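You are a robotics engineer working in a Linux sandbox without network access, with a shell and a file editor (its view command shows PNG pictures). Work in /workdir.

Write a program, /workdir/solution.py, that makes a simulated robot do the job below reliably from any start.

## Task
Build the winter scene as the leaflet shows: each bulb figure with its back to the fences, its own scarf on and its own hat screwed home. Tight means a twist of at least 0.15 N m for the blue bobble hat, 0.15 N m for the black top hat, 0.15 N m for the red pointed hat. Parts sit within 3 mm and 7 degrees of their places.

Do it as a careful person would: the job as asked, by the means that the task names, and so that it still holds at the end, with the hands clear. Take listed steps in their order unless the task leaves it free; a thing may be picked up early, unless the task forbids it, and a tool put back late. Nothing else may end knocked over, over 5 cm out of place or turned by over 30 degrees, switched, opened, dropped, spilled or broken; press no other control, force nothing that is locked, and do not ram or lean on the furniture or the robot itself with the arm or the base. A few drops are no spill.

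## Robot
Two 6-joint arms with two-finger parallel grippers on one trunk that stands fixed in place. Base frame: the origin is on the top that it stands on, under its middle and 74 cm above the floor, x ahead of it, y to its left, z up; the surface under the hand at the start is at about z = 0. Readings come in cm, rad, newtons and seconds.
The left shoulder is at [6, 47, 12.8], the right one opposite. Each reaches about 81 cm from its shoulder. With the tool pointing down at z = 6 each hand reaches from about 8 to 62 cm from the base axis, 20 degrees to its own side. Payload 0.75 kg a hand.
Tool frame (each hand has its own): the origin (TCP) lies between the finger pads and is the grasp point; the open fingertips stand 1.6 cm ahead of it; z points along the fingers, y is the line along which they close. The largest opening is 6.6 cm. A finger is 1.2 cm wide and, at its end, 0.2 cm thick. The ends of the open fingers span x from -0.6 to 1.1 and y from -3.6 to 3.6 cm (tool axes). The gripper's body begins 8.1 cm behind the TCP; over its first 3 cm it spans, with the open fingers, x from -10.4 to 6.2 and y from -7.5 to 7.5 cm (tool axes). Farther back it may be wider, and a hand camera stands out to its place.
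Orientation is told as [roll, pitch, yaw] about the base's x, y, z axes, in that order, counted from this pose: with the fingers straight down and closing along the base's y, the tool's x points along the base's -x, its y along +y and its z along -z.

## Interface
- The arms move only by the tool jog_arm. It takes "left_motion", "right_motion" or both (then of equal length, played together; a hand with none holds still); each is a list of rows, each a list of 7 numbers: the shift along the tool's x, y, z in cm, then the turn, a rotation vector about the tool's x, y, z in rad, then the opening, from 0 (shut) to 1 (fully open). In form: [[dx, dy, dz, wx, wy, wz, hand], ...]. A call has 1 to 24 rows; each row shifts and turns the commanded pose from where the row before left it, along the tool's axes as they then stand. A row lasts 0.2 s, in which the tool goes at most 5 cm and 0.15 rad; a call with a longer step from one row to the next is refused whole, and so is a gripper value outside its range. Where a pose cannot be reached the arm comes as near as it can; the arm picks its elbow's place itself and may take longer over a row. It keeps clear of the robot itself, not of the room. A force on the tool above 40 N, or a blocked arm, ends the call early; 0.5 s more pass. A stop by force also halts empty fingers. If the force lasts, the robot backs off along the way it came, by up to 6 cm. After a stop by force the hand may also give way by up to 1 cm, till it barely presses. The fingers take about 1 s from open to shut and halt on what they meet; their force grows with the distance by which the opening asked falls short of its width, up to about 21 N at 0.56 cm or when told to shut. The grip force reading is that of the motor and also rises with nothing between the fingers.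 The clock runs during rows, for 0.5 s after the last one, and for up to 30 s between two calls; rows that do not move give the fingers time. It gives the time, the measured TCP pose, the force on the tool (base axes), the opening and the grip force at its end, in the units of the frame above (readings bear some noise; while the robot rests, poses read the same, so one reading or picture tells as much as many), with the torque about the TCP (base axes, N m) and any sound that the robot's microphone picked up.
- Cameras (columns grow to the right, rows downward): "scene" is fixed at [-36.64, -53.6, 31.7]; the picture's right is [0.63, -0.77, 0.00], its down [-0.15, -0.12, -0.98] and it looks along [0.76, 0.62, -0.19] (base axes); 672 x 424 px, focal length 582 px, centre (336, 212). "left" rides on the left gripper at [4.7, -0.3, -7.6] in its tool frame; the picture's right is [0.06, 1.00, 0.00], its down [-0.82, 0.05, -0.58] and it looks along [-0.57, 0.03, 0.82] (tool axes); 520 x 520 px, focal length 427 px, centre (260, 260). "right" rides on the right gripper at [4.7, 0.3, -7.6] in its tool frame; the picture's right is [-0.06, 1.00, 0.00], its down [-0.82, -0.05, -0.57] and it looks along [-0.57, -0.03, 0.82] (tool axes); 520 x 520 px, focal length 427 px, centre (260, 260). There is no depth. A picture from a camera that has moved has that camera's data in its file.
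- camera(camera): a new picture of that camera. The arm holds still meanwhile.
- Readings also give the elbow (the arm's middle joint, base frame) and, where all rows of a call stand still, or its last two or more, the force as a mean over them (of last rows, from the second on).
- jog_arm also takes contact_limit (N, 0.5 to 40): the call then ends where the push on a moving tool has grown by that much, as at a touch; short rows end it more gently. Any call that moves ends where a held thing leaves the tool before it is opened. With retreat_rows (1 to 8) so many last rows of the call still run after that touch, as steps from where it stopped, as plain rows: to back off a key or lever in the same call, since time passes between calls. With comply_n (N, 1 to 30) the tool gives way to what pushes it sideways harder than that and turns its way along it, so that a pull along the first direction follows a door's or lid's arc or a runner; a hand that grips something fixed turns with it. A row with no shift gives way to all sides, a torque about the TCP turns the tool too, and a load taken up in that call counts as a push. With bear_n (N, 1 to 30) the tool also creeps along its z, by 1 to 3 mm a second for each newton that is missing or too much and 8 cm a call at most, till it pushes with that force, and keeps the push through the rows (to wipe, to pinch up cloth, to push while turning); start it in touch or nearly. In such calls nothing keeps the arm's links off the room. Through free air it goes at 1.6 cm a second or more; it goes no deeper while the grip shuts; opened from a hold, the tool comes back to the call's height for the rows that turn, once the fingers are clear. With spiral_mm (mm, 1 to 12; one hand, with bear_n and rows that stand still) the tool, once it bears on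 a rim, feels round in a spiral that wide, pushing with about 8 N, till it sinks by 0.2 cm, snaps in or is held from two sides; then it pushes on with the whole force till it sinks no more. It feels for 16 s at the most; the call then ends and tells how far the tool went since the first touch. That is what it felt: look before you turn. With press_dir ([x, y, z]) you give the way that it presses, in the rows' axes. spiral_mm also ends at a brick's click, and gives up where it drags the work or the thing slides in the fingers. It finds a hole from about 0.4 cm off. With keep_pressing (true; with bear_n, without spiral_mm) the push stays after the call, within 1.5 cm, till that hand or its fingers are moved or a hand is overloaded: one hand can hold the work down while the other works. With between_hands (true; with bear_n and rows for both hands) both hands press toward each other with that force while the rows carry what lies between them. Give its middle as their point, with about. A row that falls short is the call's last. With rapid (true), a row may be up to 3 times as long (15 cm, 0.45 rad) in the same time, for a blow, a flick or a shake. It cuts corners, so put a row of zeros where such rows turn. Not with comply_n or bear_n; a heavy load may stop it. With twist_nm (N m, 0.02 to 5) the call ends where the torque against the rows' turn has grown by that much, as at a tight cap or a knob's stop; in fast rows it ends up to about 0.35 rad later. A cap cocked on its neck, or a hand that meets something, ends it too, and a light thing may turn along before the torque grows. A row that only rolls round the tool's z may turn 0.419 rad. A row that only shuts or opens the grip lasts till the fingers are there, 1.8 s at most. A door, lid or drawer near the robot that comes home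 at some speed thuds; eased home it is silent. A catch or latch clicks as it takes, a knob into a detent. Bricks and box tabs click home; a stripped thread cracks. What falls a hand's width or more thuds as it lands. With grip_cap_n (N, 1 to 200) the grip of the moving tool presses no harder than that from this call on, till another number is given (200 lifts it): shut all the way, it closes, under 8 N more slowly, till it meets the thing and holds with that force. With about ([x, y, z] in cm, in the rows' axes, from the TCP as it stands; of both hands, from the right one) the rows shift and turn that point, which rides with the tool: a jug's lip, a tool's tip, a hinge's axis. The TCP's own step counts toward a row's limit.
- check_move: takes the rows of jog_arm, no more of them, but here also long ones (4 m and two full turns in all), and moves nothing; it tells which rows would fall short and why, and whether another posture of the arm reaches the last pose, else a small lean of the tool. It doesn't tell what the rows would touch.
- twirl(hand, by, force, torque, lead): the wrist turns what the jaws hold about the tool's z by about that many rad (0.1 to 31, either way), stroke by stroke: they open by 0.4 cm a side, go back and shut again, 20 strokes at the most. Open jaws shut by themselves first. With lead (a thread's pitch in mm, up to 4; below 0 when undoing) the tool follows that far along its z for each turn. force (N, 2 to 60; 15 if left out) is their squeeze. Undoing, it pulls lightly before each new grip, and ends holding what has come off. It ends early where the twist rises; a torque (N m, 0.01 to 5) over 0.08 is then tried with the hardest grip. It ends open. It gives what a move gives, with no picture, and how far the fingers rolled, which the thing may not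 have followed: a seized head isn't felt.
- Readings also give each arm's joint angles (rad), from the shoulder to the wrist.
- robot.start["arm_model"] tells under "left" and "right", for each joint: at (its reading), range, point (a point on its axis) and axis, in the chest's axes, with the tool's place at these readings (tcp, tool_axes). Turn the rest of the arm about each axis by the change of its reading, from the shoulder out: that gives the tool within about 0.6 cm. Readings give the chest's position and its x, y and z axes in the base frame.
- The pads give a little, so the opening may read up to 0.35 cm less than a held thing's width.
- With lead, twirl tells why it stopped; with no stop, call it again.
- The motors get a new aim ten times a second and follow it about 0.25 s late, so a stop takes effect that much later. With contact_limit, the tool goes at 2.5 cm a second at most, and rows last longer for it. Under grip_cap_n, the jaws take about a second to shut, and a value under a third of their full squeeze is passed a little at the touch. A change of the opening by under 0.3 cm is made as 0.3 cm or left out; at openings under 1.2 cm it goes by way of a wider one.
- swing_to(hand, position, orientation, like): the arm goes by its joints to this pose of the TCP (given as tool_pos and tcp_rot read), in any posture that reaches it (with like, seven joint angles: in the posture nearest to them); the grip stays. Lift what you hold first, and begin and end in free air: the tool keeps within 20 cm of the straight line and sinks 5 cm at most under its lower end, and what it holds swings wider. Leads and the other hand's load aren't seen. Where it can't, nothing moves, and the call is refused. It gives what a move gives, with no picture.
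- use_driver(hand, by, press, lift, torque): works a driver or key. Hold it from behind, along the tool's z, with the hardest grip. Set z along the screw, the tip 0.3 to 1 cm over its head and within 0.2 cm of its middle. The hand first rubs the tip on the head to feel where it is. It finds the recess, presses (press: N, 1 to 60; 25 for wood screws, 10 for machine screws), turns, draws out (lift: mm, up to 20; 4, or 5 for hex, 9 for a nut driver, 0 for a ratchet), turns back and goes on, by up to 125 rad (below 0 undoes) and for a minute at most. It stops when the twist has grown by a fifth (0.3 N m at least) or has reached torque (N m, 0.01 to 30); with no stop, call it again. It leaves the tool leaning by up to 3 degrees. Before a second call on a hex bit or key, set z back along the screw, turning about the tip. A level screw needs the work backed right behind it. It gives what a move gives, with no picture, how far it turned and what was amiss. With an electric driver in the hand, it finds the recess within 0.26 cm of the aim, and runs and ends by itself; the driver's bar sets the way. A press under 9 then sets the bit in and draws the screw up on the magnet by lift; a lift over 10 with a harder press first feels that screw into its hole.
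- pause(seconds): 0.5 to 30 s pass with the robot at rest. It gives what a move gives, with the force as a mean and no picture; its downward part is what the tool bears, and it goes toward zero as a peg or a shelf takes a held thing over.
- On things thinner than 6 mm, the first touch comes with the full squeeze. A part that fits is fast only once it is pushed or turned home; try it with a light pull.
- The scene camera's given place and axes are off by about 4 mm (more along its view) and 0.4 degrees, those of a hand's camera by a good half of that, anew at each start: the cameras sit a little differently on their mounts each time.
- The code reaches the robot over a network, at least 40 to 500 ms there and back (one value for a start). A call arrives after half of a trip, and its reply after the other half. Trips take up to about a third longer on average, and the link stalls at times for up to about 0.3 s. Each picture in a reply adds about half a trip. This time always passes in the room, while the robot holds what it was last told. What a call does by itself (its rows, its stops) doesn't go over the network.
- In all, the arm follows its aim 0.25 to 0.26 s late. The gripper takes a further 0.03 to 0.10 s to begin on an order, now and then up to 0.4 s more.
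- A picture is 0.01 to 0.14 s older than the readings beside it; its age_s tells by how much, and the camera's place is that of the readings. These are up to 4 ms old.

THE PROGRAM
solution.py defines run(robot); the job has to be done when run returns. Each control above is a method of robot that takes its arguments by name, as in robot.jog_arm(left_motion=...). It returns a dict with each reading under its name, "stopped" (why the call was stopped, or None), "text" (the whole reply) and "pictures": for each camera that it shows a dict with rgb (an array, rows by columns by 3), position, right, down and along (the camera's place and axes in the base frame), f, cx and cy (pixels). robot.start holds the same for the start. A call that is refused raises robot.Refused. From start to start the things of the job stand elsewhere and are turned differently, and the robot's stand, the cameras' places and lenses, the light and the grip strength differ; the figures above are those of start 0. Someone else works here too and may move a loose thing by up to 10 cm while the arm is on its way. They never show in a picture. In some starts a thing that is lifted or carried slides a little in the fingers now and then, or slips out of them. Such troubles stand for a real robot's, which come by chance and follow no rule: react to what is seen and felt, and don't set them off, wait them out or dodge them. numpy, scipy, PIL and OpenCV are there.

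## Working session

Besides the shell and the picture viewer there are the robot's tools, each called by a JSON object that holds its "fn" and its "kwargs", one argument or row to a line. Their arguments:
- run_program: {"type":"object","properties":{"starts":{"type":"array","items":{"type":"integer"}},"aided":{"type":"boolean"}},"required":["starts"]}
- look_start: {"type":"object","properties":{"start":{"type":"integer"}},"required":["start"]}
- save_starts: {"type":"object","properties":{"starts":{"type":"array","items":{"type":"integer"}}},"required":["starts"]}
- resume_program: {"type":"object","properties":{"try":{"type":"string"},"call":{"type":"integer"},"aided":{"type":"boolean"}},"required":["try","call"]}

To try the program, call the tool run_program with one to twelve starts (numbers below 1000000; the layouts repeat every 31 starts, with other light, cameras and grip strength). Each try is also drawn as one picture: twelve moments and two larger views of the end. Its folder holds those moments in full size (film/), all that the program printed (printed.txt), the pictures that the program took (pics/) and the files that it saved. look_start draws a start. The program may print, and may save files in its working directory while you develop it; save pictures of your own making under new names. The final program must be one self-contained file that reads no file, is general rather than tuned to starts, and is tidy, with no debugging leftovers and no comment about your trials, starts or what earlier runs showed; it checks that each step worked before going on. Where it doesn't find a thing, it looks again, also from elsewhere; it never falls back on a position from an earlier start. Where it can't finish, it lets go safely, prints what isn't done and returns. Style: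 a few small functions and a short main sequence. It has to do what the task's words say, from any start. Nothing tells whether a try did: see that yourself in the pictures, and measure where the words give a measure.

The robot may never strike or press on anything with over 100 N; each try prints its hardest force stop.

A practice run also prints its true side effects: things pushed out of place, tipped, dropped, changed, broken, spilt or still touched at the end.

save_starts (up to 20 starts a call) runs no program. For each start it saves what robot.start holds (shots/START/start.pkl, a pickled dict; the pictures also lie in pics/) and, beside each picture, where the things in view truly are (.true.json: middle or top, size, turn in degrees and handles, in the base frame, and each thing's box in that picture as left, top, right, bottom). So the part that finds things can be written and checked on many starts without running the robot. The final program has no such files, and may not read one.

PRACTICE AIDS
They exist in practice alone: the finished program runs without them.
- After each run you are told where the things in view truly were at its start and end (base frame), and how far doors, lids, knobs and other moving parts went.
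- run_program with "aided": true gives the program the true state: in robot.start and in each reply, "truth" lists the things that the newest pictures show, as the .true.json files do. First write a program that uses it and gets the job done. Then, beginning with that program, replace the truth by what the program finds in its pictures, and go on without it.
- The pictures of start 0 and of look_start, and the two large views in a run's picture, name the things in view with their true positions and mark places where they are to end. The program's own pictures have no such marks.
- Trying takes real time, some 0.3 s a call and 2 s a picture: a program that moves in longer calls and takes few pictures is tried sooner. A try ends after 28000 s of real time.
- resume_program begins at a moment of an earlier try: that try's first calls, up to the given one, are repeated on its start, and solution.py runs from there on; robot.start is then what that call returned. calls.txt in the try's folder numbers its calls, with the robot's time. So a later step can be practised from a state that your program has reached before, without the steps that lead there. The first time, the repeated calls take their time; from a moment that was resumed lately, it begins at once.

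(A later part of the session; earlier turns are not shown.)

{"fn": "run_program", "kwargs": {
  "starts": [255,256,257,258,259,260,261,262,263,264,265,266]
}}

```text
start 255: the program ran to its end; ended at 2557 s after 1052 calls; force stops 0; side effects: none; picture: runs/100_start255/film.png
truly, at the start (base frame, cm): pale blue plaque middle [37.6, 7.6, 0.9], turned -94.0 degrees; penguin bulb middle [44.1, 38.3, 6.6], turned -86.0 degrees; yellow scarf ring middle [31.0, -30.3, 2.0], turned 90.0 degrees; snowman bulb middle [44.6, 30.8, 6.6], turned 4.0 degrees; red scarf ring middle [31.0, -14.7, 2.0], turned 90.0 degrees; elf bulb middle [43.5, 45.7, 6.6], turned -86.0 degrees; purple scarf ring middle [31.0, -22.5, 2.0], turned 90.0 degrees; wooden fir tree middle [34.5, 45.5, 5.7], turned 94.0 degrees; craft stick fence middle [27.6, 43.0, 4.0], turned -86.0 degrees; wooden fir tree middle [37.3, 30.9, 5.7], turned 71.0 degrees; craft stick fence middle [28.6, 31.0, 4.0], turned -86.0 degrees; black top hat middle [47.2, -31.1, 2.5], turned 136.0 degrees; red pointed hat middle [44.1, -14.7, 2.2], turned -24.0 degrees; hat board middle [37.0, -22.5, 0.8], turned -90.0 degrees; figure board middle [37.1, 37.7, 1.2], turned -86.0 degrees; winter scene leaflet middle [63.0, 7.5, 13.3], turned -90.0 degrees
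truly, at the end (base frame, cm): pale blue plaque middle [37.4, 7.8, 0.9], turned -94.0 degrees; penguin bulb middle [35.3, 16.9, 6.5], turned -95.0 degrees; yellow scarf ring middle [35.3, 16.9, 7.4], turned 1.0 degrees; snowman bulb middle [34.6, 8.0, 6.5], turned -96.0 degrees; red scarf ring middle [34.7, 8.0, 7.4], turned 101.0 degrees; elf bulb middle [34.0, -1.0, 6.5], turned -96.0 degrees; purple scarf ring middle [34.0, -1.0, 7.4], turned -80.0 degrees; wooden fir tree middle [42.3, 19.9, 5.6], turned 6.0 degrees; craft stick fence middle [42.1, 2.7, 3.9], turned 86.0 degrees; wooden fir tree middle [40.6, -5.0, 5.6], turned -53.0 degrees; craft stick fence middle [42.7, 12.1, 3.9], turned 86.0 degrees; blue bobble hat middle [35.3, 16.9, 12.4], turned 146.0 degrees; black top hat middle [34.6, 8.0, 11.8], turned 81.0 degrees; red pointed hat middle [34.0, -1.0, 13.2], turned -153.0 degrees; yellow t-shirt middle [43.2, -46.9, 3.1], its own corners (two of the hem, then the upper outer ends) [[44.3, -50.1, 0.9], [45.0, -47.5, 0.1], [51.8, -41.1, 0.1], [33.2, -49.6, 0.2]], the middle of its top edge [41.5, -42.5, 0.2], 21% lying open; figure board middle [37.1, 37.7, 1.2], turned -86.0 degrees
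The winter scene is built.

start 256: the program ran to its end; ended at 2571 s after 1162 calls; force stops 0; side effects: none; picture: runs/100_start256/film.png
truly, at the start (base frame, cm): pale blue plaque middle [28.6, 4.7, 0.9], turned 20.0 degrees; penguin bulb middle [39.1, 37.8, 6.6], turned -86.0 degrees; yellow scarf ring middle [26.9, -31.3, 2.0], turned 94.0 degrees; snowman bulb middle [39.6, 30.3, 6.6], turned 4.0 degrees; elf bulb middle [38.5, 45.3, 6.6], turned -86.0 degrees; purple scarf ring middle [26.3, -23.5, 2.0], turned 94.0 degrees; wooden fir tree middle [27.2, 45.3, 4.8], turned -151.0 degrees; craft stick fence middle [22.5, 42.6, 4.0], turned -86.0 degrees; wooden fir tree middle [30.7, 29.1, 5.7], turned 94.0 degrees; craft stick fence middle [23.5, 30.6, 4.0], turned -86.0 degrees; blue bobble hat middle [34.6, -21.5, 3.1], turned 40.0 degrees; black top hat middle [42.2, -29.4, 2.5], turned 88.0 degrees; red pointed hat middle [34.0, -33.2, 2.2], turned 172.0 degrees; hat board middle [32.3, -23.0, 0.8], turned -86.0 degrees; winter scene leaflet middle [57.6, 9.0, 13.3], turned -89.0 degrees; figure board middle [32.1, 37.3, 1.2], turned -86.0 degrees
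truly, at the end (base frame, cm): pale blue plaque middle [30.3, 4.1, 0.9], turned 21.0 degrees; penguin bulb middle [22.9, -1.7, 6.5], turned 19.0 degrees; yellow scarf ring middle [22.9, -1.7, 7.4], turned -175.0 degrees; snowman bulb middle [31.3, 1.5, 6.5], turned 19.0 degrees; red scarf ring middle [31.2, 1.5, 7.4], turned 96.0 degrees; elf bulb middle [39.7, 4.8, 6.5], turned 20.0 degrees; purple scarf ring middle [39.7, 4.8, 7.4], turned 94.0 degrees; wooden fir tree middle [40.5, 12.3, 5.6], turned -147.0 degrees; craft stick fence middle [24.0, 7.1, 3.9], turned 21.0 degrees; wooden fir tree middle [17.2, 3.3, 5.6], turned 171.0 degrees; craft stick fence middle [32.9, 10.5, 3.9], turned -159.0 degrees; blue bobble hat middle [22.9, -1.7, 12.4], turned 54.0 degrees; black top hat middle [31.3, 1.5, 11.8], turned -85.0 degrees; red pointed hat middle [39.7, 4.8, 13.2], turned 174.0 degrees; yellow t-shirt middle [38.2, -46.9, 3.1], its own corners (two of the hem, then the upper outer ends) [[39.3, -50.1, 0.9], [40.0, -47.5, 0.1], [46.8, -41.1, 0.1], [28.2, -49.6, 0.2]], the middle of its top edge [36.5, -42.5, 0.2], 21% lying open; figure board middle [32.1, 37.2, 1.2], turned -85.0 degrees
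The winter scene is built.

start 257: the program ran to its end; ended at 2082 s after 1053 calls; force stops 0; side effects: none; picture: runs/100_start257/film.png
truly, at the start (base frame, cm): pale blue plaque middle [25.9, 8.1, 0.9], turned 19.0 degrees; penguin bulb middle [44.0, 37.5, 6.6], turned -90.0 degrees; yellow scarf ring middle [32.6, -30.9, 2.0], turned 91.0 degrees; snowman bulb middle [48.5, 29.3, 6.6], turned 102.0 degrees; red scarf ring middle [32.4, -15.3, 2.0], turned 91.0 degrees; elf bulb middle [44.0, 45.0, 6.6], turned -90.0 degrees; purple scarf ring middle [32.5, -23.1, 2.0], turned 91.0 degrees; wooden fir tree middle [37.1, 41.9, 5.7], turned -103.0 degrees; craft stick fence middle [28.0, 43.5, 4.0], turned -90.0 degrees; wooden fir tree middle [38.4, 27.8, 5.7], turned -130.0 degrees; craft stick fence middle [28.0, 31.5, 4.0], turned -90.0 degrees; blue bobble hat middle [40.1, -33.0, 3.1], turned 161.0 degrees; black top hat middle [50.4, -26.5, 2.5], turned 126.0 degrees; red pointed hat middle [22.8, -10.4, 1.4], turned 29.0 degrees; figure board middle [37.0, 37.5, 1.2], turned -90.0 degrees; hat board middle [38.5, -23.0, 0.8], turned -89.0 degrees
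truly, at the end (base frame, cm): pale blue plaque middle [29.6, 9.3, 0.9], turned 19.0 degrees; penguin bulb middle [22.0, 3.7, 6.5], turned 17.0 degrees; yellow scarf ring middle [22.0, 3.8, 7.4], turned -130.0 degrees; snowman bulb middle [30.5, 6.7, 6.5], turned 17.0 degrees; red scarf ring middle [30.5, 6.8, 7.4], turned 85.0 degrees; elf bulb middle [39.0, 9.7, 6.5], turned 17.0 degrees; purple scarf ring middle [39.0, 9.7, 7.4], turned -89.0 degrees; wooden fir tree middle [16.5, 9.0, 5.6], turned -10.0 degrees; craft stick fence middle [23.5, 12.6, 3.9], turned -161.0 degrees; wooden fir tree middle [40.0, 17.2, 5.6], turned 113.0 degrees; craft stick fence middle [32.4, 15.6, 3.9], turned -161.0 degrees; blue bobble hat middle [22.0, 3.7, 12.4], turned -73.0 degrees; black top hat middle [30.5, 6.7, 11.8], turned -42.0 degrees; red pointed hat middle [39.0, 9.7, 13.2], turned -144.0 degrees; yellow t-shirt middle [43.2, -46.9, 3.1], its own corners (two of the hem, then the upper outer ends) [[44.3, -50.1, 0.9], [45.0, -47.5, 0.1], [51.8, -41.1, 0.1], [33.2, -49.6, 0.2]], the middle of its top edge [41.5, -42.5, 0.2], 21% lying open; figure board middle [36.9, 37.6, 1.2], turned -90.0 degrees
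The winter scene is built.

start 258: the program ran to its end; ended at 2287 s after 1133 calls; force stops 0; side effects: none; picture: runs/100_start258/film.png
truly, at the start (base frame, cm): pale blue plaque middle [29.2, 8.3, 0.9], turned -22.0 degrees; penguin bulb middle [44.2, 37.3, 6.6], turned -98.0 degrees; snowman bulb middle [43.2, 29.9, 6.6], turned -8.0 degrees; red scarf ring middle [31.0, -14.7, 2.0], turned 90.0 degrees; elf bulb middle [45.2, 44.8, 6.6], turned -98.0 degrees; purple scarf ring middle [31.0, -22.5, 2.0], turned 90.0 degrees; wooden fir tree middle [38.0, 46.5, 5.7], turned -150.0 degrees; craft stick fence middle [29.2, 45.4, 4.0], turned -98.0 degrees; wooden fir tree middle [36.7, 32.8, 5.7], turned -113.0 degrees; craft stick fence middle [27.6, 33.5, 4.0], turned -98.0 degrees; blue bobble hat middle [41.9, -15.1, 3.1], turned -77.0 degrees; black top hat middle [46.9, -30.5, 2.5], turned -96.0 degrees; red pointed hat middle [49.5, -16.4, 2.0], turned 46.0 degrees; hat board middle [37.0, -22.5, 0.8], turned -90.0 degrees; figure board middle [37.3, 38.3, 1.2], turned -98.0 degrees; winter scene leaflet middle [63.0, 7.5, 13.3], turned -90.0 degrees
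truly, at the end (base frame, cm): pale blue plaque middle [29.3, 8.2, 0.9], turned -22.0 degrees; penguin bulb middle [19.9, 9.0, 6.5], turned -25.0 degrees; yellow scarf ring middle [19.9, 9.0, 7.4], turned 108.0 degrees; snowman bulb middle [28.3, 5.6, 6.5], turned -24.0 degrees; red scarf ring middle [28.3, 5.6, 7.4], turned 81.0 degrees; elf bulb middle [36.6, 2.2, 6.5], turned -24.0 degrees; purple scarf ring middle [36.6, 2.2, 7.4], turned -76.0 degrees; wooden fir tree middle [19.3, 16.6, 5.6], turned -155.0 degrees; craft stick fence middle [26.9, 14.6, 3.9], turned 158.0 degrees; wooden fir tree middle [42.4, 7.1, 5.6], turned -49.0 degrees; craft stick fence middle [35.5, 11.1, 3.9], turned 158.0 degrees; blue bobble hat middle [19.9, 9.0, 12.4], turned 101.0 degrees; black top hat middle [28.3, 5.6, 11.8], turned -13.0 degrees; red pointed hat middle [36.6, 2.2, 13.2], turned 165.0 degrees; yellow t-shirt middle [43.2, -46.9, 3.1], its own corners (two of the hem, then the upper outer ends) [[44.3, -50.1, 0.9], [45.0, -47.5, 0.1], [51.8, -41.1, 0.1], [33.2, -49.6, 0.2]], the middle of its top edge [41.5, -42.5, 0.2], 21% lying open; figure board middle [37.3, 38.3, 1.2], turned -98.0 degrees
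The winter scene is built.

start 259: the program ran to its end; ended at 2466 s after 1216 calls; force stops 0; side effects: none; picture: runs/100_start259/film.png
truly, at the start (base frame, cm): pale blue plaque middle [28.5, 12.5, 0.9], turned -22.0 degrees; penguin bulb middle [44.0, 42.5, 6.6], turned -90.0 degrees; yellow scarf ring middle [31.0, -25.3, 2.0], turned 90.0 degrees; snowman bulb middle [44.0, 35.0, 6.6], turned 0.0 degrees; red scarf ring middle [31.0, -9.7, 2.0], turned 90.0 degrees; elf bulb middle [44.0, 50.0, 6.6], turned -90.0 degrees; purple scarf ring middle [31.0, -17.5, 2.0], turned 90.0 degrees; wooden fir tree middle [35.0, 50.5, 5.7], turned 90.0 degrees; craft stick fence middle [28.0, 48.5, 4.0], turned -90.0 degrees; wooden fir tree middle [33.2, 32.9, 5.7], turned -122.0 degrees; craft stick fence middle [28.0, 36.5, 4.0], turned -90.0 degrees; blue bobble hat middle [40.5, -15.4, 3.1], turned 124.0 degrees; black top hat middle [49.5, -23.9, 2.5], turned -115.0 degrees; red pointed hat middle [47.3, -6.8, 2.0], turned 156.0 degrees; hat board middle [37.0, -17.5, 0.8], turned -90.0 degrees; figure board middle [37.0, 42.5, 1.2], turned -90.0 degrees
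truly, at the end (base frame, cm): pale blue plaque middle [28.6, 12.4, 0.9], turned -23.0 degrees; penguin bulb middle [19.2, 13.3, 6.5], turned -25.0 degrees; yellow scarf ring middle [19.2, 13.3, 7.4], turned -47.0 degrees; snowman bulb middle [27.5, 9.8, 6.5], turned -25.0 degrees; red scarf ring middle [27.5, 9.8, 7.4], turned -5.0 degrees; elf bulb middle [35.8, 6.3, 6.5], turned -24.0 degrees; purple scarf ring middle [35.8, 6.3, 7.4], turned 77.0 degrees; wooden fir tree middle [18.6, 21.0, 5.6], turned 78.0 degrees; craft stick fence middle [26.2, 18.8, 3.9], turned 157.0 degrees; wooden fir tree middle [41.6, 11.2, 5.6], turned -34.0 degrees; craft stick fence middle [34.9, 15.2, 3.9], turned 158.0 degrees; blue bobble hat middle [19.2, 13.3, 12.4], turned 31.0 degrees; black top hat middle [27.5, 9.8, 11.8], turned 49.0 degrees; red pointed hat middle [35.8, 6.3, 13.2], turned 13.0 degrees; yellow t-shirt middle [43.2, -41.9, 3.1], its own corners (two of the hem, then the upper outer ends) [[44.3, -45.1, 0.9], [45.0, -42.5, 0.1], [51.8, -36.1, 0.1], [33.2, -44.6, 0.2]], the middle of its top edge [41.5, -37.5, 0.2], 21% lying open; figure board middle [37.1, 42.5, 1.2], turned -90.0 degrees
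Trying again: the bobble hat is no longer where it was.
The winter scene is built.

start 260: the program ran to its end; ended at 2414 s after 1173 calls; force stops 0; side effects: none; picture: runs/100_start260/film.png
truly, at the start (base frame, cm): pale blue plaque middle [34.6, 8.1, 0.9], turned -164.0 degrees; penguin bulb middle [44.0, 37.5, 6.6], turned -90.0 degrees; yellow scarf ring middle [31.0, -30.3, 2.0], turned 90.0 degrees; snowman bulb middle [44.0, 30.0, 6.6], turned 0.0 degrees; red scarf ring middle [31.0, -14.7, 2.0], turned 90.0 degrees; elf bulb middle [44.0, 45.0, 6.6], turned -90.0 degrees; purple scarf ring middle [31.0, -22.5, 2.0], turned 90.0 degrees; wooden fir tree middle [36.6, 33.2, 5.7], turned 118.0 degrees; craft stick fence middle [28.0, 43.5, 4.0], turned -90.0 degrees; wooden fir tree middle [28.2, 17.3, 1.8], turned -93.0 degrees; craft stick fence middle [28.0, 31.5, 4.0], turned -90.0 degrees; blue bobble hat middle [51.4, -29.4, 2.8], turned -7.0 degrees; black top hat middle [41.3, -22.7, 2.5], turned 138.0 degrees; red pointed hat middle [48.4, -15.2, 2.2], turned 14.0 degrees; hat board middle [37.0, -22.5, 0.8], turned -90.0 degrees; figure board middle [37.0, 37.5, 1.2], turned -90.0 degrees
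truly, at the end (base frame, cm): pale blue plaque middle [34.6, 8.1, 0.9], turned -165.0 degrees; penguin bulb middle [42.6, 13.2, 6.5], turned -166.0 degrees; yellow scarf ring middle [42.6, 13.2, 7.4], turned 41.0 degrees; snowman bulb middle [33.9, 10.8, 6.5], turned -166.0 degrees; red scarf ring middle [33.9, 10.8, 7.4], turned 70.0 degrees; elf bulb middle [25.2, 8.4, 6.5], turned -167.0 degrees; purple scarf ring middle [25.2, 8.4, 7.4], turned -47.0 degrees; wooden fir tree middle [47.7, 7.6, 5.6], turned 25.0 degrees; craft stick fence middle [31.4, 2.0, 3.9], turned 16.0 degrees; wooden fir tree middle [23.7, 1.0, 5.6], turned 97.0 degrees; craft stick fence middle [40.5, 4.5, 3.9], turned 15.0 degrees; blue bobble hat middle [42.6, 13.2, 12.4], turned 31.0 degrees; black top hat middle [33.9, 10.8, 11.8], turned 101.0 degrees; red pointed hat middle [25.2, 8.4, 13.2], turned -160.0 degrees; yellow t-shirt middle [43.2, -46.9, 3.0], its own corners (two of the hem, then the upper outer ends) [[44.3, -50.1, 0.9], [45.0, -47.5, 0.1], [51.8, -41.1, 0.1], [33.2, -49.6, 0.2]], the middle of its top edge [41.5, -42.5, 0.2], 21% lying open; figure board middle [36.8, 37.5, 1.2], turned -90.0 degrees
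Trying again: the right tree has slipped out of the fingers.
The winter scene is built.

start 261: the program ran to its end; ended at 2182 s after 1024 calls; force stops 0; side effects: none; picture: runs/100_start261/film.png
truly, at the start (base frame, cm): pale blue plaque middle [32.7, 6.9, 0.9], turned 0.0 degrees; penguin bulb middle [44.0, 37.5, 6.6], turned -90.0 degrees; yellow scarf ring middle [31.1, -29.7, 2.0], turned 86.0 degrees; snowman bulb middle [44.0, 30.0, 6.6], turned 0.0 degrees; red scarf ring middle [32.2, -14.2, 2.0], turned 86.0 degrees; elf bulb middle [44.0, 45.0, 6.6], turned -90.0 degrees; purple scarf ring middle [31.6, -21.9, 2.0], turned 86.0 degrees; wooden fir tree middle [35.0, 45.5, 5.7], turned 90.0 degrees; craft stick fence middle [28.0, 43.5, 4.0], turned -90.0 degrees; wooden fir tree middle [35.0, 29.5, 5.7], turned 90.0 degrees; craft stick fence middle [28.0, 31.5, 4.0], turned -90.0 degrees; blue bobble hat middle [24.4, -11.9, 2.9], turned 71.0 degrees; black top hat middle [48.0, -31.9, 2.5], turned 65.0 degrees; red pointed hat middle [38.6, -32.4, 2.2], turned -29.0 degrees; hat board middle [37.6, -22.4, 0.8], turned -94.0 degrees; figure board middle [37.0, 37.5, 1.2], turned -90.0 degrees
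truly, at the end (base frame, cm): pale blue plaque middle [32.8, 7.0, 0.9], turned -1.0 degrees; penguin bulb middle [23.7, 4.3, 6.5], turned -3.0 degrees; yellow scarf ring middle [23.7, 4.3, 7.4], turned 111.0 degrees; snowman bulb middle [32.7, 4.2, 6.5], turned -3.0 degrees; red scarf ring middle [32.7, 4.2, 7.4], turned 102.0 degrees; elf bulb middle [41.7, 4.0, 6.5], turned -3.0 degrees; purple scarf ring middle [41.7, 4.0, 7.4], turned -105.0 degrees; wooden fir tree middle [45.4, 10.7, 5.6], turned -180.0 degrees; craft stick fence middle [37.6, 11.9, 3.9], turned 179.0 degrees; wooden fir tree middle [20.3, 11.2, 5.6], turned 113.0 degrees; craft stick fence middle [28.2, 12.0, 3.9], turned 180.0 degrees; blue bobble hat middle [23.7, 4.3, 12.4], turned 61.0 degrees; black top hat middle [32.7, 4.2, 11.8], turned 74.0 degrees; red pointed hat middle [41.7, 4.0, 13.2], turned -176.0 degrees; yellow t-shirt middle [43.2, -46.9, 3.1], its own corners (two of the hem, then the upper outer ends) [[44.3, -50.1, 0.9], [45.0, -47.5, 0.1], [51.8, -41.1, 0.1], [33.2, -49.6, 0.2]], the middle of its top edge [41.5, -42.5, 0.2], 21% lying open; figure board middle [37.0, 37.5, 1.2], turned -90.0 degrees
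The winter scene is built.

start 262: the program ran to its end; ended at 2471 s after 1155 calls; force stops 0; side effects: none; picture: runs/100_start262/film.png
truly, at the start (base frame, cm): pale blue plaque middle [25.5, 17.2, 0.9], turned -179.0 degrees; penguin bulb middle [56.8, 47.9, 2.6], turned 72.0 degrees; yellow scarf ring middle [26.0, -25.3, 2.0], turned 90.0 degrees; snowman bulb middle [38.5, 34.9, 6.6], turned 0.0 degrees; red scarf ring middle [26.0, -9.7, 2.0], turned 90.0 degrees; elf bulb middle [57.0, 53.6, 2.6], turned 86.0 degrees; purple scarf ring middle [26.0, -17.5, 2.0], turned 90.0 degrees; wooden fir tree middle [35.6, 49.3, 5.7], turned 86.0 degrees; craft stick fence middle [22.6, 48.5, 4.0], turned -90.0 degrees; wooden fir tree middle [29.5, 34.5, 5.7], turned 90.0 degrees; craft stick fence middle [22.5, 36.5, 4.0], turned -90.0 degrees; blue bobble hat middle [42.9, -11.3, 3.1], turned 164.0 degrees; black top hat middle [45.9, -26.0, 2.3], turned 117.0 degrees; red pointed hat middle [33.9, -9.4, 2.2], turned -160.0 degrees; hat board middle [32.0, -17.5, 0.8], turned -90.0 degrees; figure board middle [31.6, 42.5, 1.2], turned -90.0 degrees
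truly, at the end (base frame, cm): pale blue plaque middle [25.4, 17.2, 0.9], turned -179.0 degrees; penguin bulb middle [34.4, 20.1, 6.5], turned 179.0 degrees; yellow scarf ring middle [34.4, 20.1, 7.4], turned 64.0 degrees; snowman bulb middle [25.4, 20.0, 6.5], turned -179.0 degrees; red scarf ring middle [25.4, 20.1, 7.4], turned -53.0 degrees; elf bulb middle [16.4, 19.9, 6.5], turned 179.0 degrees; purple scarf ring middle [16.4, 19.8, 7.4], turned 74.0 degrees; wooden fir tree middle [13.0, 13.1, 5.6], turned 75.0 degrees; craft stick fence middle [20.8, 12.1, 3.9], turned -179.0 degrees; wooden fir tree middle [38.0, 13.3, 5.6], turned -86.0 degrees; craft stick fence middle [30.2, 12.2, 3.9], turned 1.0 degrees; blue bobble hat middle [34.4, 20.1, 12.4], turned 59.0 degrees; black top hat middle [25.4, 20.0, 11.8], turned -113.0 degrees; red pointed hat middle [16.4, 19.9, 13.2], turned -5.0 degrees; yellow t-shirt middle [38.2, -41.9, 3.1], its own corners (two of the hem, then the upper outer ends) [[39.3, -45.1, 0.9], [40.0, -42.5, 0.1], [46.8, -36.1, 0.1], [28.2, -44.6, 0.2]], the middle of its top edge [36.5, -37.5, 0.2], 21% lying open; figure board middle [31.5, 42.5, 1.2], turned -91.0 degrees
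Trying again: the elf has slipped out of the fingers.
Trying again: the fingers have missed the bobble hat.
The winter scene is built.

start 263: the program ran to its end; ended at 2084 s after 973 calls; force stops 0; side effects: none; picture: runs/100_start263/film.png
truly, at the start (base frame, cm): pale blue plaque middle [33.9, 8.9, 0.9], turned -7.0 degrees; penguin bulb middle [44.0, 37.5, 6.6], turned -90.0 degrees; yellow scarf ring middle [31.6, -30.1, 2.0], turned 92.0 degrees; snowman bulb middle [44.0, 30.0, 6.6], turned 0.0 degrees; red scarf ring middle [31.1, -14.5, 2.0], turned 92.0 degrees; elf bulb middle [44.0, 45.0, 6.6], turned -90.0 degrees; purple scarf ring middle [31.3, -22.3, 2.0], turned 92.0 degrees; craft stick fence middle [28.0, 43.5, 4.0], turned -90.0 degrees; wooden fir tree middle [33.0, 28.7, 5.7], turned -113.0 degrees; craft stick fence middle [28.0, 31.5, 4.0], turned -90.0 degrees; blue bobble hat middle [22.7, -13.1, 2.8], turned 83.0 degrees; black top hat middle [43.1, -33.0, 2.5], turned 149.0 degrees; red pointed hat middle [37.3, -17.2, 2.2], turned -123.0 degrees; hat board middle [37.3, -22.2, 0.8], turned -88.0 degrees; figure board middle [37.0, 37.5, 1.2], turned -90.0 degrees; winter scene leaflet middle [63.1, 10.1, 13.3], turned -91.0 degrees
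truly, at the end (base frame, cm): pale blue plaque middle [34.0, 8.8, 0.9], turned -7.0 degrees; penguin bulb middle [24.7, 7.2, 6.5], turned -9.0 degrees; yellow scarf ring middle [24.8, 7.2, 7.4], turned -82.0 degrees; snowman bulb middle [33.6, 6.1, 6.5], turned -9.0 degrees; red scarf ring middle [33.7, 6.0, 7.4], turned 77.0 degrees; elf bulb middle [42.5, 4.9, 6.5], turned -7.0 degrees; purple scarf ring middle [42.5, 4.9, 7.4], turned 76.0 degrees; wooden fir tree middle [46.9, 11.2, 5.6], turned -73.0 degrees; craft stick fence middle [30.0, 14.3, 3.9], turned 173.0 degrees; wooden fir tree middle [22.1, 14.3, 5.6], turned -93.0 degrees; craft stick fence middle [39.2, 13.2, 3.9], turned 173.0 degrees; blue bobble hat middle [24.7, 7.2, 12.4], turned 37.0 degrees; black top hat middle [33.6, 6.1, 11.8], turned -63.0 degrees; red pointed hat middle [42.5, 4.9, 13.2], turned -154.0 degrees; yellow t-shirt middle [43.2, -46.9, 3.1], its own corners (two of the hem, then the upper outer ends) [[44.3, -50.1, 0.9], [45.0, -47.5, 0.1], [51.8, -41.1, 0.1], [33.2, -49.6, 0.2]], the middle of its top edge [41.5, -42.5, 0.2], 21% lying open; figure board middle [37.1, 37.5, 1.2], turned -90.0 degrees
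The winter scene is built.

start 264: the program ran to its end; ended at 2745 s after 1281 calls; force stops 0; side effects: none; picture: runs/100_start264/film.png
truly, at the start (base frame, cm): pale blue plaque middle [29.6, -3.6, 0.9], turned -147.0 degrees; penguin bulb middle [44.3, 28.5, 6.6], turned -91.0 degrees; yellow scarf ring middle [31.4, -40.0, 2.0], turned 91.0 degrees; snowman bulb middle [44.2, 21.0, 6.6], turned -1.0 degrees; red scarf ring middle [31.2, -24.4, 2.0], turned 91.0 degrees; elf bulb middle [44.5, 36.0, 6.6], turned -91.0 degrees; purple scarf ring middle [31.3, -32.2, 2.0], turned 91.0 degrees; wooden fir tree middle [37.3, 34.9, 5.7], turned 106.0 degrees; craft stick fence middle [28.5, 34.9, 4.0], turned -91.0 degrees; wooden fir tree middle [36.9, 26.0, 5.7], turned -151.0 degrees; craft stick fence middle [28.2, 22.9, 4.0], turned -91.0 degrees; blue bobble hat middle [48.7, -31.5, 3.1], turned 156.0 degrees; black top hat middle [41.6, -36.4, 2.5], turned -163.0 degrees; red pointed hat middle [39.3, -26.5, 2.2], turned 19.0 degrees; hat board middle [37.3, -32.2, 0.8], turned -89.0 degrees; figure board middle [37.3, 28.7, 1.2], turned -91.0 degrees
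truly, at the end (base frame, cm): pale blue plaque middle [31.8, -4.6, 0.9], turned -147.0 degrees; penguin bulb middle [37.8, 2.7, 6.5], turned -149.0 degrees; yellow scarf ring middle [37.8, 2.6, 7.4], turned -164.0 degrees; snowman bulb middle [30.3, -2.2, 6.5], turned -149.0 degrees; red scarf ring middle [30.3, -2.2, 7.4], turned -170.0 degrees; elf bulb middle [22.7, -7.1, 6.5], turned -149.0 degrees; purple scarf ring middle [22.8, -7.1, 7.4], turned -134.0 degrees; wooden fir tree middle [44.4, -1.1, 5.6], turned -149.0 degrees; craft stick fence middle [38.5, -6.1, 3.9], turned -147.0 degrees; wooden fir tree middle [23.5, -14.7, 5.6], turned 113.0 degrees; craft stick fence middle [30.6, -11.3, 3.9], turned -147.0 degrees; blue bobble hat middle [37.8, 2.7, 12.4], turned 111.0 degrees; black top hat middle [30.3, -2.2, 11.8], turned 56.0 degrees; red pointed hat middle [22.7, -7.1, 13.2], turned -174.0 degrees; red tea towel middle [39.2, 53.5, 1.7], its own corners [[39.8, 44.3, 0.8], [22.1, 50.2, 0.9], [58.8, 54.6, 0.1], [38.8, 44.5, 0.1]], 37% lying open; yellow t-shirt middle [43.2, -56.9, 3.1], its own corners (two of the hem, then the upper outer ends) [[44.3, -60.1, 0.9], [45.0, -57.5, 0.1], [51.8, -51.1, 0.1], [33.2, -59.6, 0.2]], the middle of its top edge [41.5, -52.5, 0.2], 21% lying open
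The winter scene is built.

start 265: the program ran to its end; ended at 2649 s after 1122 calls; force stops 0; side effects: none; picture: runs/100_start265/film.png
truly, at the start (base frame, cm): pale blue plaque middle [26.6, 10.1, 0.9], turned -39.0 degrees; penguin bulb middle [44.6, 39.1, 6.6], turned -93.0 degrees; yellow scarf ring middle [31.1, -30.2, 2.0], turned 86.0 degrees; snowman bulb middle [44.3, 31.6, 6.6], turned -3.0 degrees; red scarf ring middle [32.3, -14.7, 2.0], turned 86.0 degrees; elf bulb middle [45.0, 46.6, 6.6], turned -93.0 degrees; purple scarf ring middle [31.7, -22.5, 2.0], turned 86.0 degrees; wooden fir tree middle [36.0, 47.5, 5.7], turned 87.0 degrees; wooden fir tree middle [35.3, 31.5, 5.7], turned 87.0 degrees; craft stick fence middle [28.4, 33.8, 4.0], turned -93.0 degrees; blue bobble hat middle [42.5, -31.3, 3.1], turned -116.0 degrees; black top hat middle [50.1, -20.9, 2.5], turned -13.0 degrees; red pointed hat middle [39.1, -10.1, 1.7], turned -23.0 degrees; hat board middle [37.7, -22.9, 0.8], turned -94.0 degrees; figure board middle [37.6, 39.4, 1.2], turned -93.0 degrees; winter scene leaflet middle [63.0, 7.5, 13.3], turned -90.0 degrees
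truly, at the end (base frame, cm): pale blue plaque middle [26.7, 10.1, 0.9], turned -40.0 degrees; penguin bulb middle [18.0, 13.7, 6.5], turned -42.0 degrees; yellow scarf ring middle [18.0, 13.7, 7.4], turned -48.0 degrees; snowman bulb middle [25.0, 8.0, 6.5], turned -42.0 degrees; red scarf ring middle [25.0, 8.0, 7.4], turned 108.0 degrees; elf bulb middle [31.9, 2.2, 6.5], turned -42.0 degrees; purple scarf ring middle [31.9, 2.3, 7.4], turned 117.0 degrees; craft stick fence middle [26.3, 17.0, 3.9], turned 141.0 degrees; wooden fir tree middle [39.0, 5.3, 5.6], turned 142.0 degrees; craft stick fence middle [33.6, 11.0, 3.9], turned 140.0 degrees; blue bobble hat middle [18.0, 13.7, 12.4], turned -167.0 degrees; black top hat middle [25.0, 8.0, 11.8], turned -31.0 degrees; red pointed hat middle [31.9, 2.2, 13.2], turned -167.0 degrees; yellow t-shirt middle [43.2, -46.9, 3.1], its own corners (two of the hem, then the upper outer ends) [[44.3, -50.1, 0.9], [45.0, -47.5, 0.1], [51.8, -41.1, 0.1], [33.2, -49.6, 0.2]], the middle of its top edge [41.5, -42.5, 0.2], 21% lying open; figure board middle [37.6, 39.5, 1.2], turned -93.0 degrees; red tea towel middle [39.1, 63.6, 1.7], its own corners [[39.8, 54.3, 0.8], [22.1, 60.2, 0.9], [58.7, 64.6, 0.1], [38.8, 54.5, 0.1]], 37% lying open
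The winter scene is built.

start 266: the program ran to its end; ended at 2449 s after 1184 calls; force stops 0; side effects: none; picture: runs/100_start266/film.png
truly, at the start (base frame, cm): pale blue plaque middle [27.1, 7.2, 0.9], turned 85.0 degrees; penguin bulb middle [39.0, 37.5, 6.6], turned -90.0 degrees; yellow scarf ring middle [26.0, -30.3, 2.0], turned 90.0 degrees; snowman bulb middle [43.9, 28.0, 6.6], turned -3.0 degrees; red scarf ring middle [26.0, -14.7, 2.0], turned 90.0 degrees; elf bulb middle [39.0, 45.0, 6.6], turned -90.0 degrees; purple scarf ring middle [26.0, -22.5, 2.0], turned 90.0 degrees; wooden fir tree middle [30.0, 45.5, 5.7], turned 90.0 degrees; craft stick fence middle [23.0, 43.5, 4.0], turned -90.0 degrees; wooden fir tree middle [31.8, 27.4, 5.7], turned -163.0 degrees; craft stick fence middle [23.0, 31.5, 4.0], turned -90.0 degrees; blue bobble hat middle [40.1, -22.9, 3.1], turned 46.0 degrees; black top hat middle [41.7, -32.9, 2.5], turned 101.0 degrees; red pointed hat middle [46.9, -13.6, 1.4], turned 66.0 degrees; hat board middle [32.0, -22.5, 0.8], turned -90.0 degrees; winter scene leaflet middle [58.0, 7.5, 13.3], turned -90.0 degrees
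truly, at the end (base frame, cm): pale blue plaque middle [27.0, 7.4, 0.9], turned 85.0 degrees; penguin bulb middle [29.1, -1.7, 6.5], turned 85.0 degrees; yellow scarf ring middle [29.1, -1.7, 7.4], turned -139.0 degrees; snowman bulb middle [29.7, 7.2, 6.5], turned 83.0 degrees; red scarf ring middle [29.8, 7.1, 7.4], turned 90.0 degrees; elf bulb middle [30.5, 16.1, 6.5], turned 83.0 degrees; purple scarf ring middle [30.4, 16.2, 7.4], turned 23.0 degrees; wooden fir tree middle [22.0, -4.7, 5.6], turned 142.0 degrees; craft stick fence middle [21.6, 3.1, 3.9], turned 85.0 degrees; wooden fir tree middle [24.0, 20.1, 5.6], turned 41.0 degrees; craft stick fence middle [22.3, 12.5, 3.9], turned -95.0 degrees; blue bobble hat middle [29.1, -1.7, 12.4], turned 150.0 degrees; black top hat middle [29.7, 7.2, 11.8], turned -134.0 degrees; red pointed hat middle [30.5, 16.1, 13.2], turned 160.0 degrees; yellow t-shirt middle [38.2, -46.9, 3.1], its own corners (two of the hem, then the upper outer ends) [[39.3, -50.1, 0.9], [40.0, -47.5, 0.1], [46.8, -41.1, 0.1], [28.2, -49.6, 0.2]], the middle of its top edge [36.5, -42.5, 0.2], 21% lying open; figure board middle [31.9, 37.5, 1.2], turned -90.0 degrees
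The winter scene is built.
```

```bash
cd /workdir && cat chk.py; python3 chk.py <<'E'
255 37.4 7.8 -94 35.3 16.9 6.5 -95 34.6 8.0 6.5 -96 34.0 -1.0 6.5 -96 35.3 16.9 7.4 34.7 8.0 7.4 34.0 -1.0 7.4 35.3 16.9 12.4 34.6 8.0 11.8 34.0 -1.0 13.2 42.1 2.7 3.9 86 42.7 12.1 3.9 86 42.3 19.9 5.6 40.6 -5.0 5.6
256 30.3 4.1 21 22.9 -1.7 6.5 19 31.3 1.5 6.5 19 39.7 4.8 6.5 20 22.9 -1.7 7.4 31.2 1.5 7.4 39.7 4.8 7.4 22.9 -1.7 12.4 31.3 1.5 11.8 39.7 4.8 13.2 24.0 7.1 3.9 21 32.9 10.5 3.9 -159 40.5 12.3 5.6 17.2 3.3 5.6
257 29.6 9.3 19 22.0 3.7 6.5 17 30.5 6.7 6.5 17 39.0 9.7 6.5 17 22.0 3.8 7.4 30.5 6.8 7.4 39.0 9.7 7.4 22.0 3.7 12.4 30.5 6.7 11.8 39.0 9.7 13.2 23.5 12.6 3.9 -161 32.4 15.6 3.9 -161 16.5 9.0 5.6 40.0 17.2 5.6
258 29.3 8.2 -22 19.9 9.0 6.5 -25 28.3 5.6 6.5 -24 36.6 2.2 6.5 -24 19.9 9.0 7.4 28.3 5.6 7.4 36.6 2.2 7.4 19.9 9.0 12.4 28.3 5.6 11.8 36.6 2.2 13.2 26.9 14.6 3.9 158 35.5 11.1 3.9 158 19.3 16.6 5.6 42.4 7.1 5.6
259 28.6 12.4 -23 19.2 13.3 6.5 -25 27.5 9.8 6.5 -25 35.8 6.3 6.5 -24 19.2 13.3 7.4 27.5 9.8 7.4 35.8 6.3 7.4 19.2 13.3 12.4 27.5 9.8 11.8 35.8 6.3 13.2 26.2 18.8 3.9 157 34.9 15.2 3.9 158 18.6 21.0 5.6 41.6 11.2 5.6
260 34.6 8.1 -165 42.6 13.2 6.5 -166 33.9 10.8 6.5 -166 25.2 8.4 6.5 -167 42.6 13.2 7.4 33.9 10.8 7.4 25.2 8.4 7.4 42.6 13.2 12.4 33.9 10.8 11.8 25.2 8.4 13.2 31.4 2.0 3.9 16 40.5 4.5 3.9 15 47.7 7.6 5.6 23.7 1.0 5.6
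261 32.8 7.0 -1 23.7 4.3 6.5 -3 32.7 4.2 6.5 -3 41.7 4.0 6.5 -3 23.7 4.3 7.4 32.7 4.2 7.4 41.7 4.0 7.4 23.7 4.3 12.4 32.7 4.2 11.8 41.7 4.0 13.2 37.6 11.9 3.9 179 28.2 12.0 3.9 180 45.4 10.7 5.6 20.3 11.2 5.6
262 25.4 17.2 -179 34.4 20.1 6.5 179 25.4 20.0 6.5 -179 16.4 19.9 6.5 179 34.4 20.1 7.4 25.4 20.1 7.4 16.4 19.8 7.4 34.4 20.1 12.4 25.4 20.0 11.8 16.4 19.9 13.2 20.8 12.1 3.9 -179 30.2 12.2 3.9 1 13.0 13.1 5.6 38.0 13.3 5.6
263 34.0 8.8 -7 24.7 7.2 6.5 -9 33.6 6.1 6.5 -9 42.5 4.9 6.5 -7 24.8 7.2 7.4 33.7 6.0 7.4 42.5 4.9 7.4 24.7 7.2 12.4 33.6 6.1 11.8 42.5 4.9 13.2 30.0 14.3 3.9 173 39.2 13.2 3.9 173 46.9 11.2 5.6 22.1 14.3 5.6
264 31.8 -4.6 -147 37.8 2.7 6.5 -149 30.3 -2.2 6.5 -149 22.7 -7.1 6.5 -149 37.8 2.6 7.4 30.3 -2.2 7.4 22.8 -7.1 7.4 37.8 2.7 12.4 30.3 -2.2 11.8 22.7 -7.1 13.2 38.5 -6.1 3.9 -147 30.6 -11.3 3.9 -147 44.4 -1.1 5.6 23.5 -14.7 5.6
265 26.7 10.1 -40 18.0 13.7 6.5 -42 25.0 8.0 6.5 -42 31.9 2.2 6.5 -42 18.0 13.7 7.4 25.0 8.0 7.4 31.9 2.3 7.4 18.0 13.7 12.4 25.0 8.0 11.8 31.9 2.2 13.2 26.3 17.0 3.9 141 33.6 11.0 3.9 140 39.0 5.3 5.6 39.0 5.3 5.6
266 27.0 7.4 85 29.1 -1.7 6.5 85 29.7 7.2 6.5 83 30.5 16.1 6.5 83 29.1 -1.7 7.4 29.8 7.1 7.4 30.4 16.2 7.4 29.1 -1.7 12.4 29.7 7.2 11.8 30.5 16.1 13.2 21.6 3.1 3.9 85 22.3 12.5 3.9 -95 22.0 -4.7 5.6 24.0 20.1 5.6
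E
ls runs/100_start265 runs/100_start265/film; ls runs/100_start265/pics | tail -8
```

```text
import numpy as np,sys
# per line: start plaque(x y yaw) 3 figures(x y z yaw) 3 rings(x y z) 3 hats(x y z) 2 fences(x y z yaw) 2 trees(x y z)
for l in sys.stdin:
    v=list(map(float,l.split()))
    if not v: continue
    s,px,py,a=v[:4];v=v[4:];c,n=np.cos(np.radians(a)),np.sin(np.radians(a))
    def loc(p):d=np.array(p[:2])-[px,py];return np.array([c*d[0]+n*d[1],-n*d[0]+c*d[1],p[2]])
    e=[];y=[]
    for k in range(3):p=v[4*k:4*k+4];e.append(np.linalg.norm(loc(p)-[9*(k-1),-2.8,6.5]));y.append((p[3]-a+180)%360-180)
    for k in range(3):e.append(np.linalg.norm(loc(v[12+3*k:])-[9*(k-1),-2.8,7.4]))
    for k in range(3):e.append(np.linalg.norm(loc(v[21+3*k:])-[9*(k-1),-2.8,(12.4,11.8,13.2)[k]]))
    for k in range(2):p=v[30+4*k:34+4*k];q=loc(p);e.append(np.linalg.norm(q-[4.7*np.sign(q[0]),5,3.9]));y.append((p[3]-a+90)%180-90)
    for k in range(2):q=loc(v[38+3*k:]);e.append(np.linalg.norm(q-[12.5*np.sign(q[0]),4,5.6]))
    print(int(s),'worst %.1f mm'%(10*max(e)),'worst turn %.0f deg'%max(np.abs(y)),np.round(10*np.array(e),0))
255 worst 1.0 mm worst turn 2 deg [1. 0. 0. 1. 1. 0. 1. 0. 0. 1. 0. 1. 1.]
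256 worst 1.2 mm worst turn 2 deg [0. 0. 1. 0. 1. 1. 0. 0. 1. 1. 0. 0. 1.]
257 worst 1.5 mm worst turn 2 deg [0. 0. 1. 1. 1. 1. 0. 0. 1. 1. 0. 0. 1.]
258 worst 1.3 mm worst turn 3 deg [0. 0. 0. 0. 0. 0. 0. 0. 0. 1. 0. 1. 1.]
259 worst 0.7 mm worst turn 2 deg [0. 0. 0. 0. 0. 0. 0. 0. 0. 0. 0. 1. 1.]
260 worst 1.4 mm worst turn 2 deg [1. 0. 1. 1. 0. 1. 1. 0. 1. 1. 1. 1. 1.]
261 worst 0.9 mm worst turn 2 deg [1. 1. 1. 1. 1. 1. 1. 1. 1. 0. 1. 1. 1.]
262 worst 1.2 mm worst turn 2 deg [1. 0. 1. 1. 1. 1. 1. 0. 1. 0. 1. 1. 1.]
263 worst 1.1 mm worst turn 2 deg [1. 1. 1. 1. 0. 1. 1. 1. 1. 1. 1. 0. 0.]
264 worst 1.4 mm worst turn 2 deg [1. 1. 1. 1. 1. 1. 1. 1. 1. 1. 1. 1. 1.]
265 worst 2.3 mm worst turn 2 deg [0. 1. 1. 0. 1. 2. 0. 1. 1. 1. 1. 2. 2.]
266 worst 1.9 mm worst turn 2 deg [1. 1. 1. 1. 1. 2. 1. 1. 1. 1. 1. 1. 1.]
runs/100_start265:
calls.txt
film
film.png
pics
printed.txt
solution.py

runs/100_start265/film:
00_0s.png
01_59s.png
02_107s.png
03_216s.png
04_383s.png
05_594s.png
06_875s.png
07_1083s.png
08_1342s.png
09_1747s.png
10_2156s.png
11_2649s.png
988_right.json
988_right.png
994_right.json
994_right.png
996_right.json
996_right.png
997_left.json
997_left.png
```

View /workdir/runs/100_start265/film.png

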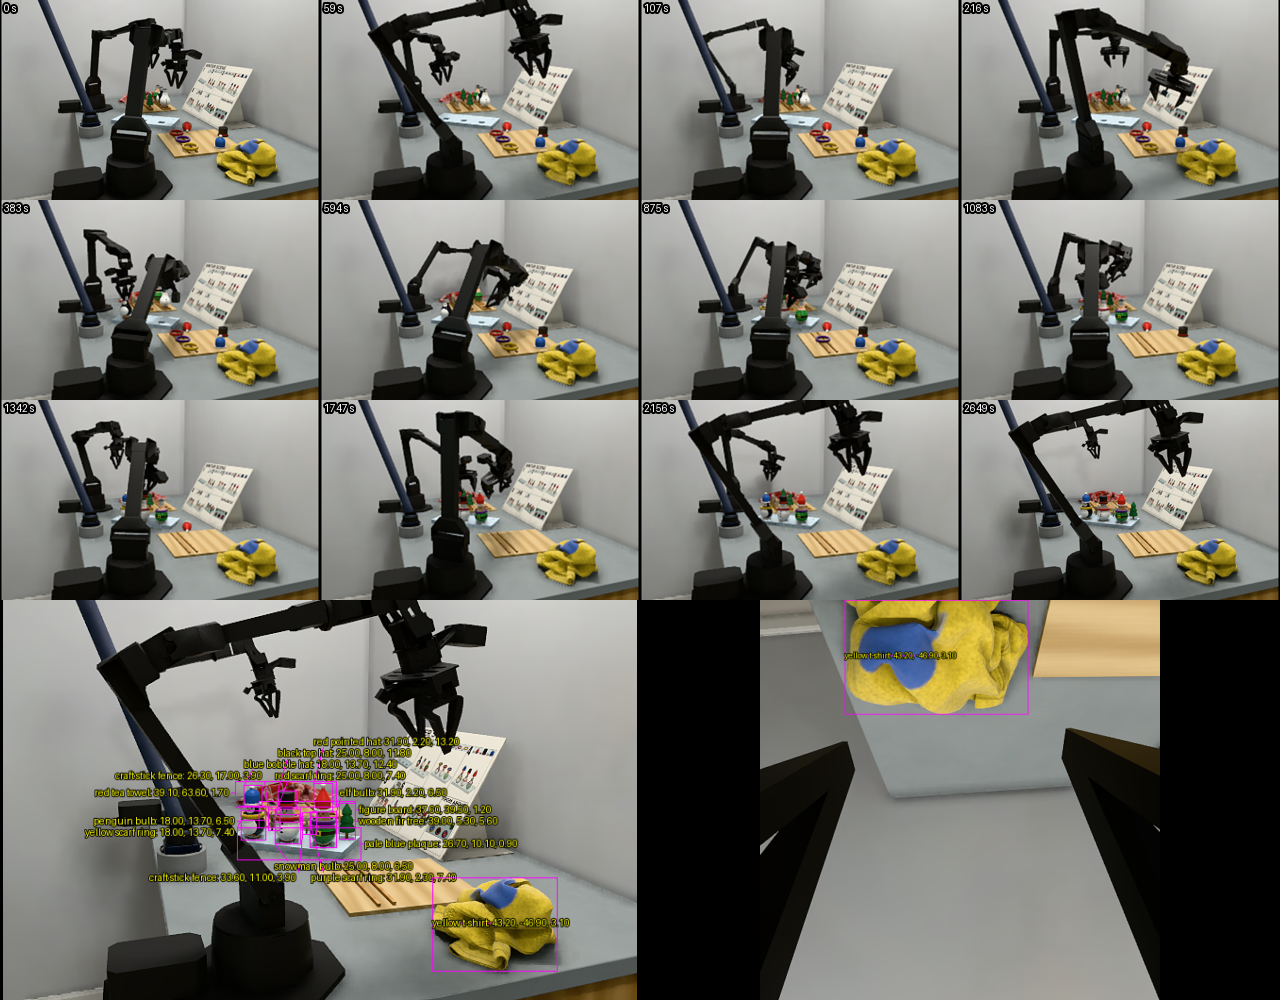

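```bash
cd /workdir && python3 - <<'E'
import glob,cv2,numpy as np,re
rows=[]
for s in (265,260,262):
    fs=sorted((f for f in glob.glob(f'runs/100_start{s}/pics/*.png') if 'scene' not in f),key=lambda f:int(re.findall(r'/(\d+)_',f)[-1]))[-4:]
    print(fs);rows.append(np.hstack([cv2.resize(cv2.imread(f),(400,400),interpolation=cv2.INTER_AREA) for f in fs]))
cv2.imwrite('v/end.png',np.vstack(rows))
E
grep -ciE "thud" runs/100_start*/calls.txt; head -c 600 runs/100_start260/calls.txt; cmp solution.py runs/100_start265/solution.py && echo same
```

```text
['runs/100_start265/pics/1182_left.png', 'runs/100_start265/pics/1184_right.png', 'runs/100_start265/pics/1186_left.png', 'runs/100_start265/pics/1189_left.png']
['runs/100_start260/pics/1233_left.png', 'runs/100_start260/pics/1236_right.png', 'runs/100_start260/pics/1238_left.png', 'runs/100_start260/pics/1240_left.png']
['runs/100_start262/pics/1214_left.png', 'runs/100_start262/pics/1217_left.png', 'runs/100_start262/pics/1219_left.png', 'runs/100_start262/pics/1222_left.png']
runs/100_start255/calls.txt:0
runs/100_start256/calls.txt:0
runs/100_start257/calls.txt:0
runs/100_start258/calls.txt:0
runs/100_start259/calls.txt:0
runs/100_start260/calls.txt:0
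runs/100_start261/calls.txt:0
runs/100_start262/calls.txt:0
runs/100_start263/calls.txt:0
runs/100_start264/calls.txt:0
runs/100_start265/calls.txt:0
runs/100_start266/calls.txt:0
1 4.5 s jog_arm
2 7.2 s jog_arm
3 7.3 s camera
4 13.3 s jog_arm
5 13.5 s camera
6 19.3 s jog_arm
7 20.7 s jog_arm
8 20.8 s camera
9 24.4 s jog_arm
10 24.5 s camera
11 29.7 s jog_arm
12 29.8 s camera
13 35.6 s jog_arm
14 38.2 s jog_arm
15 38.3 s camera
16 44.1 s jog_arm
17 45.3 s jog_arm
18 45.4 s camera
19 49.4 s jog_arm
20 49.5 s camera
21 54.4 s jog_arm
22 59.1 s jog_arm
23 59.2 s camera
24 65.2 s jog_arm
25 67.0 s jog_arm
26 67.2 s camera
27 71.2 s jog_arm
28 71.3 s camera
29 76.5 s jog_arm
30 76.6 s camera
31 82.2 s jog_arm
32 82.3 s camera
33 87.9 s jog_arm
34 88.1 s camera
35 93.9 s jog_same
```

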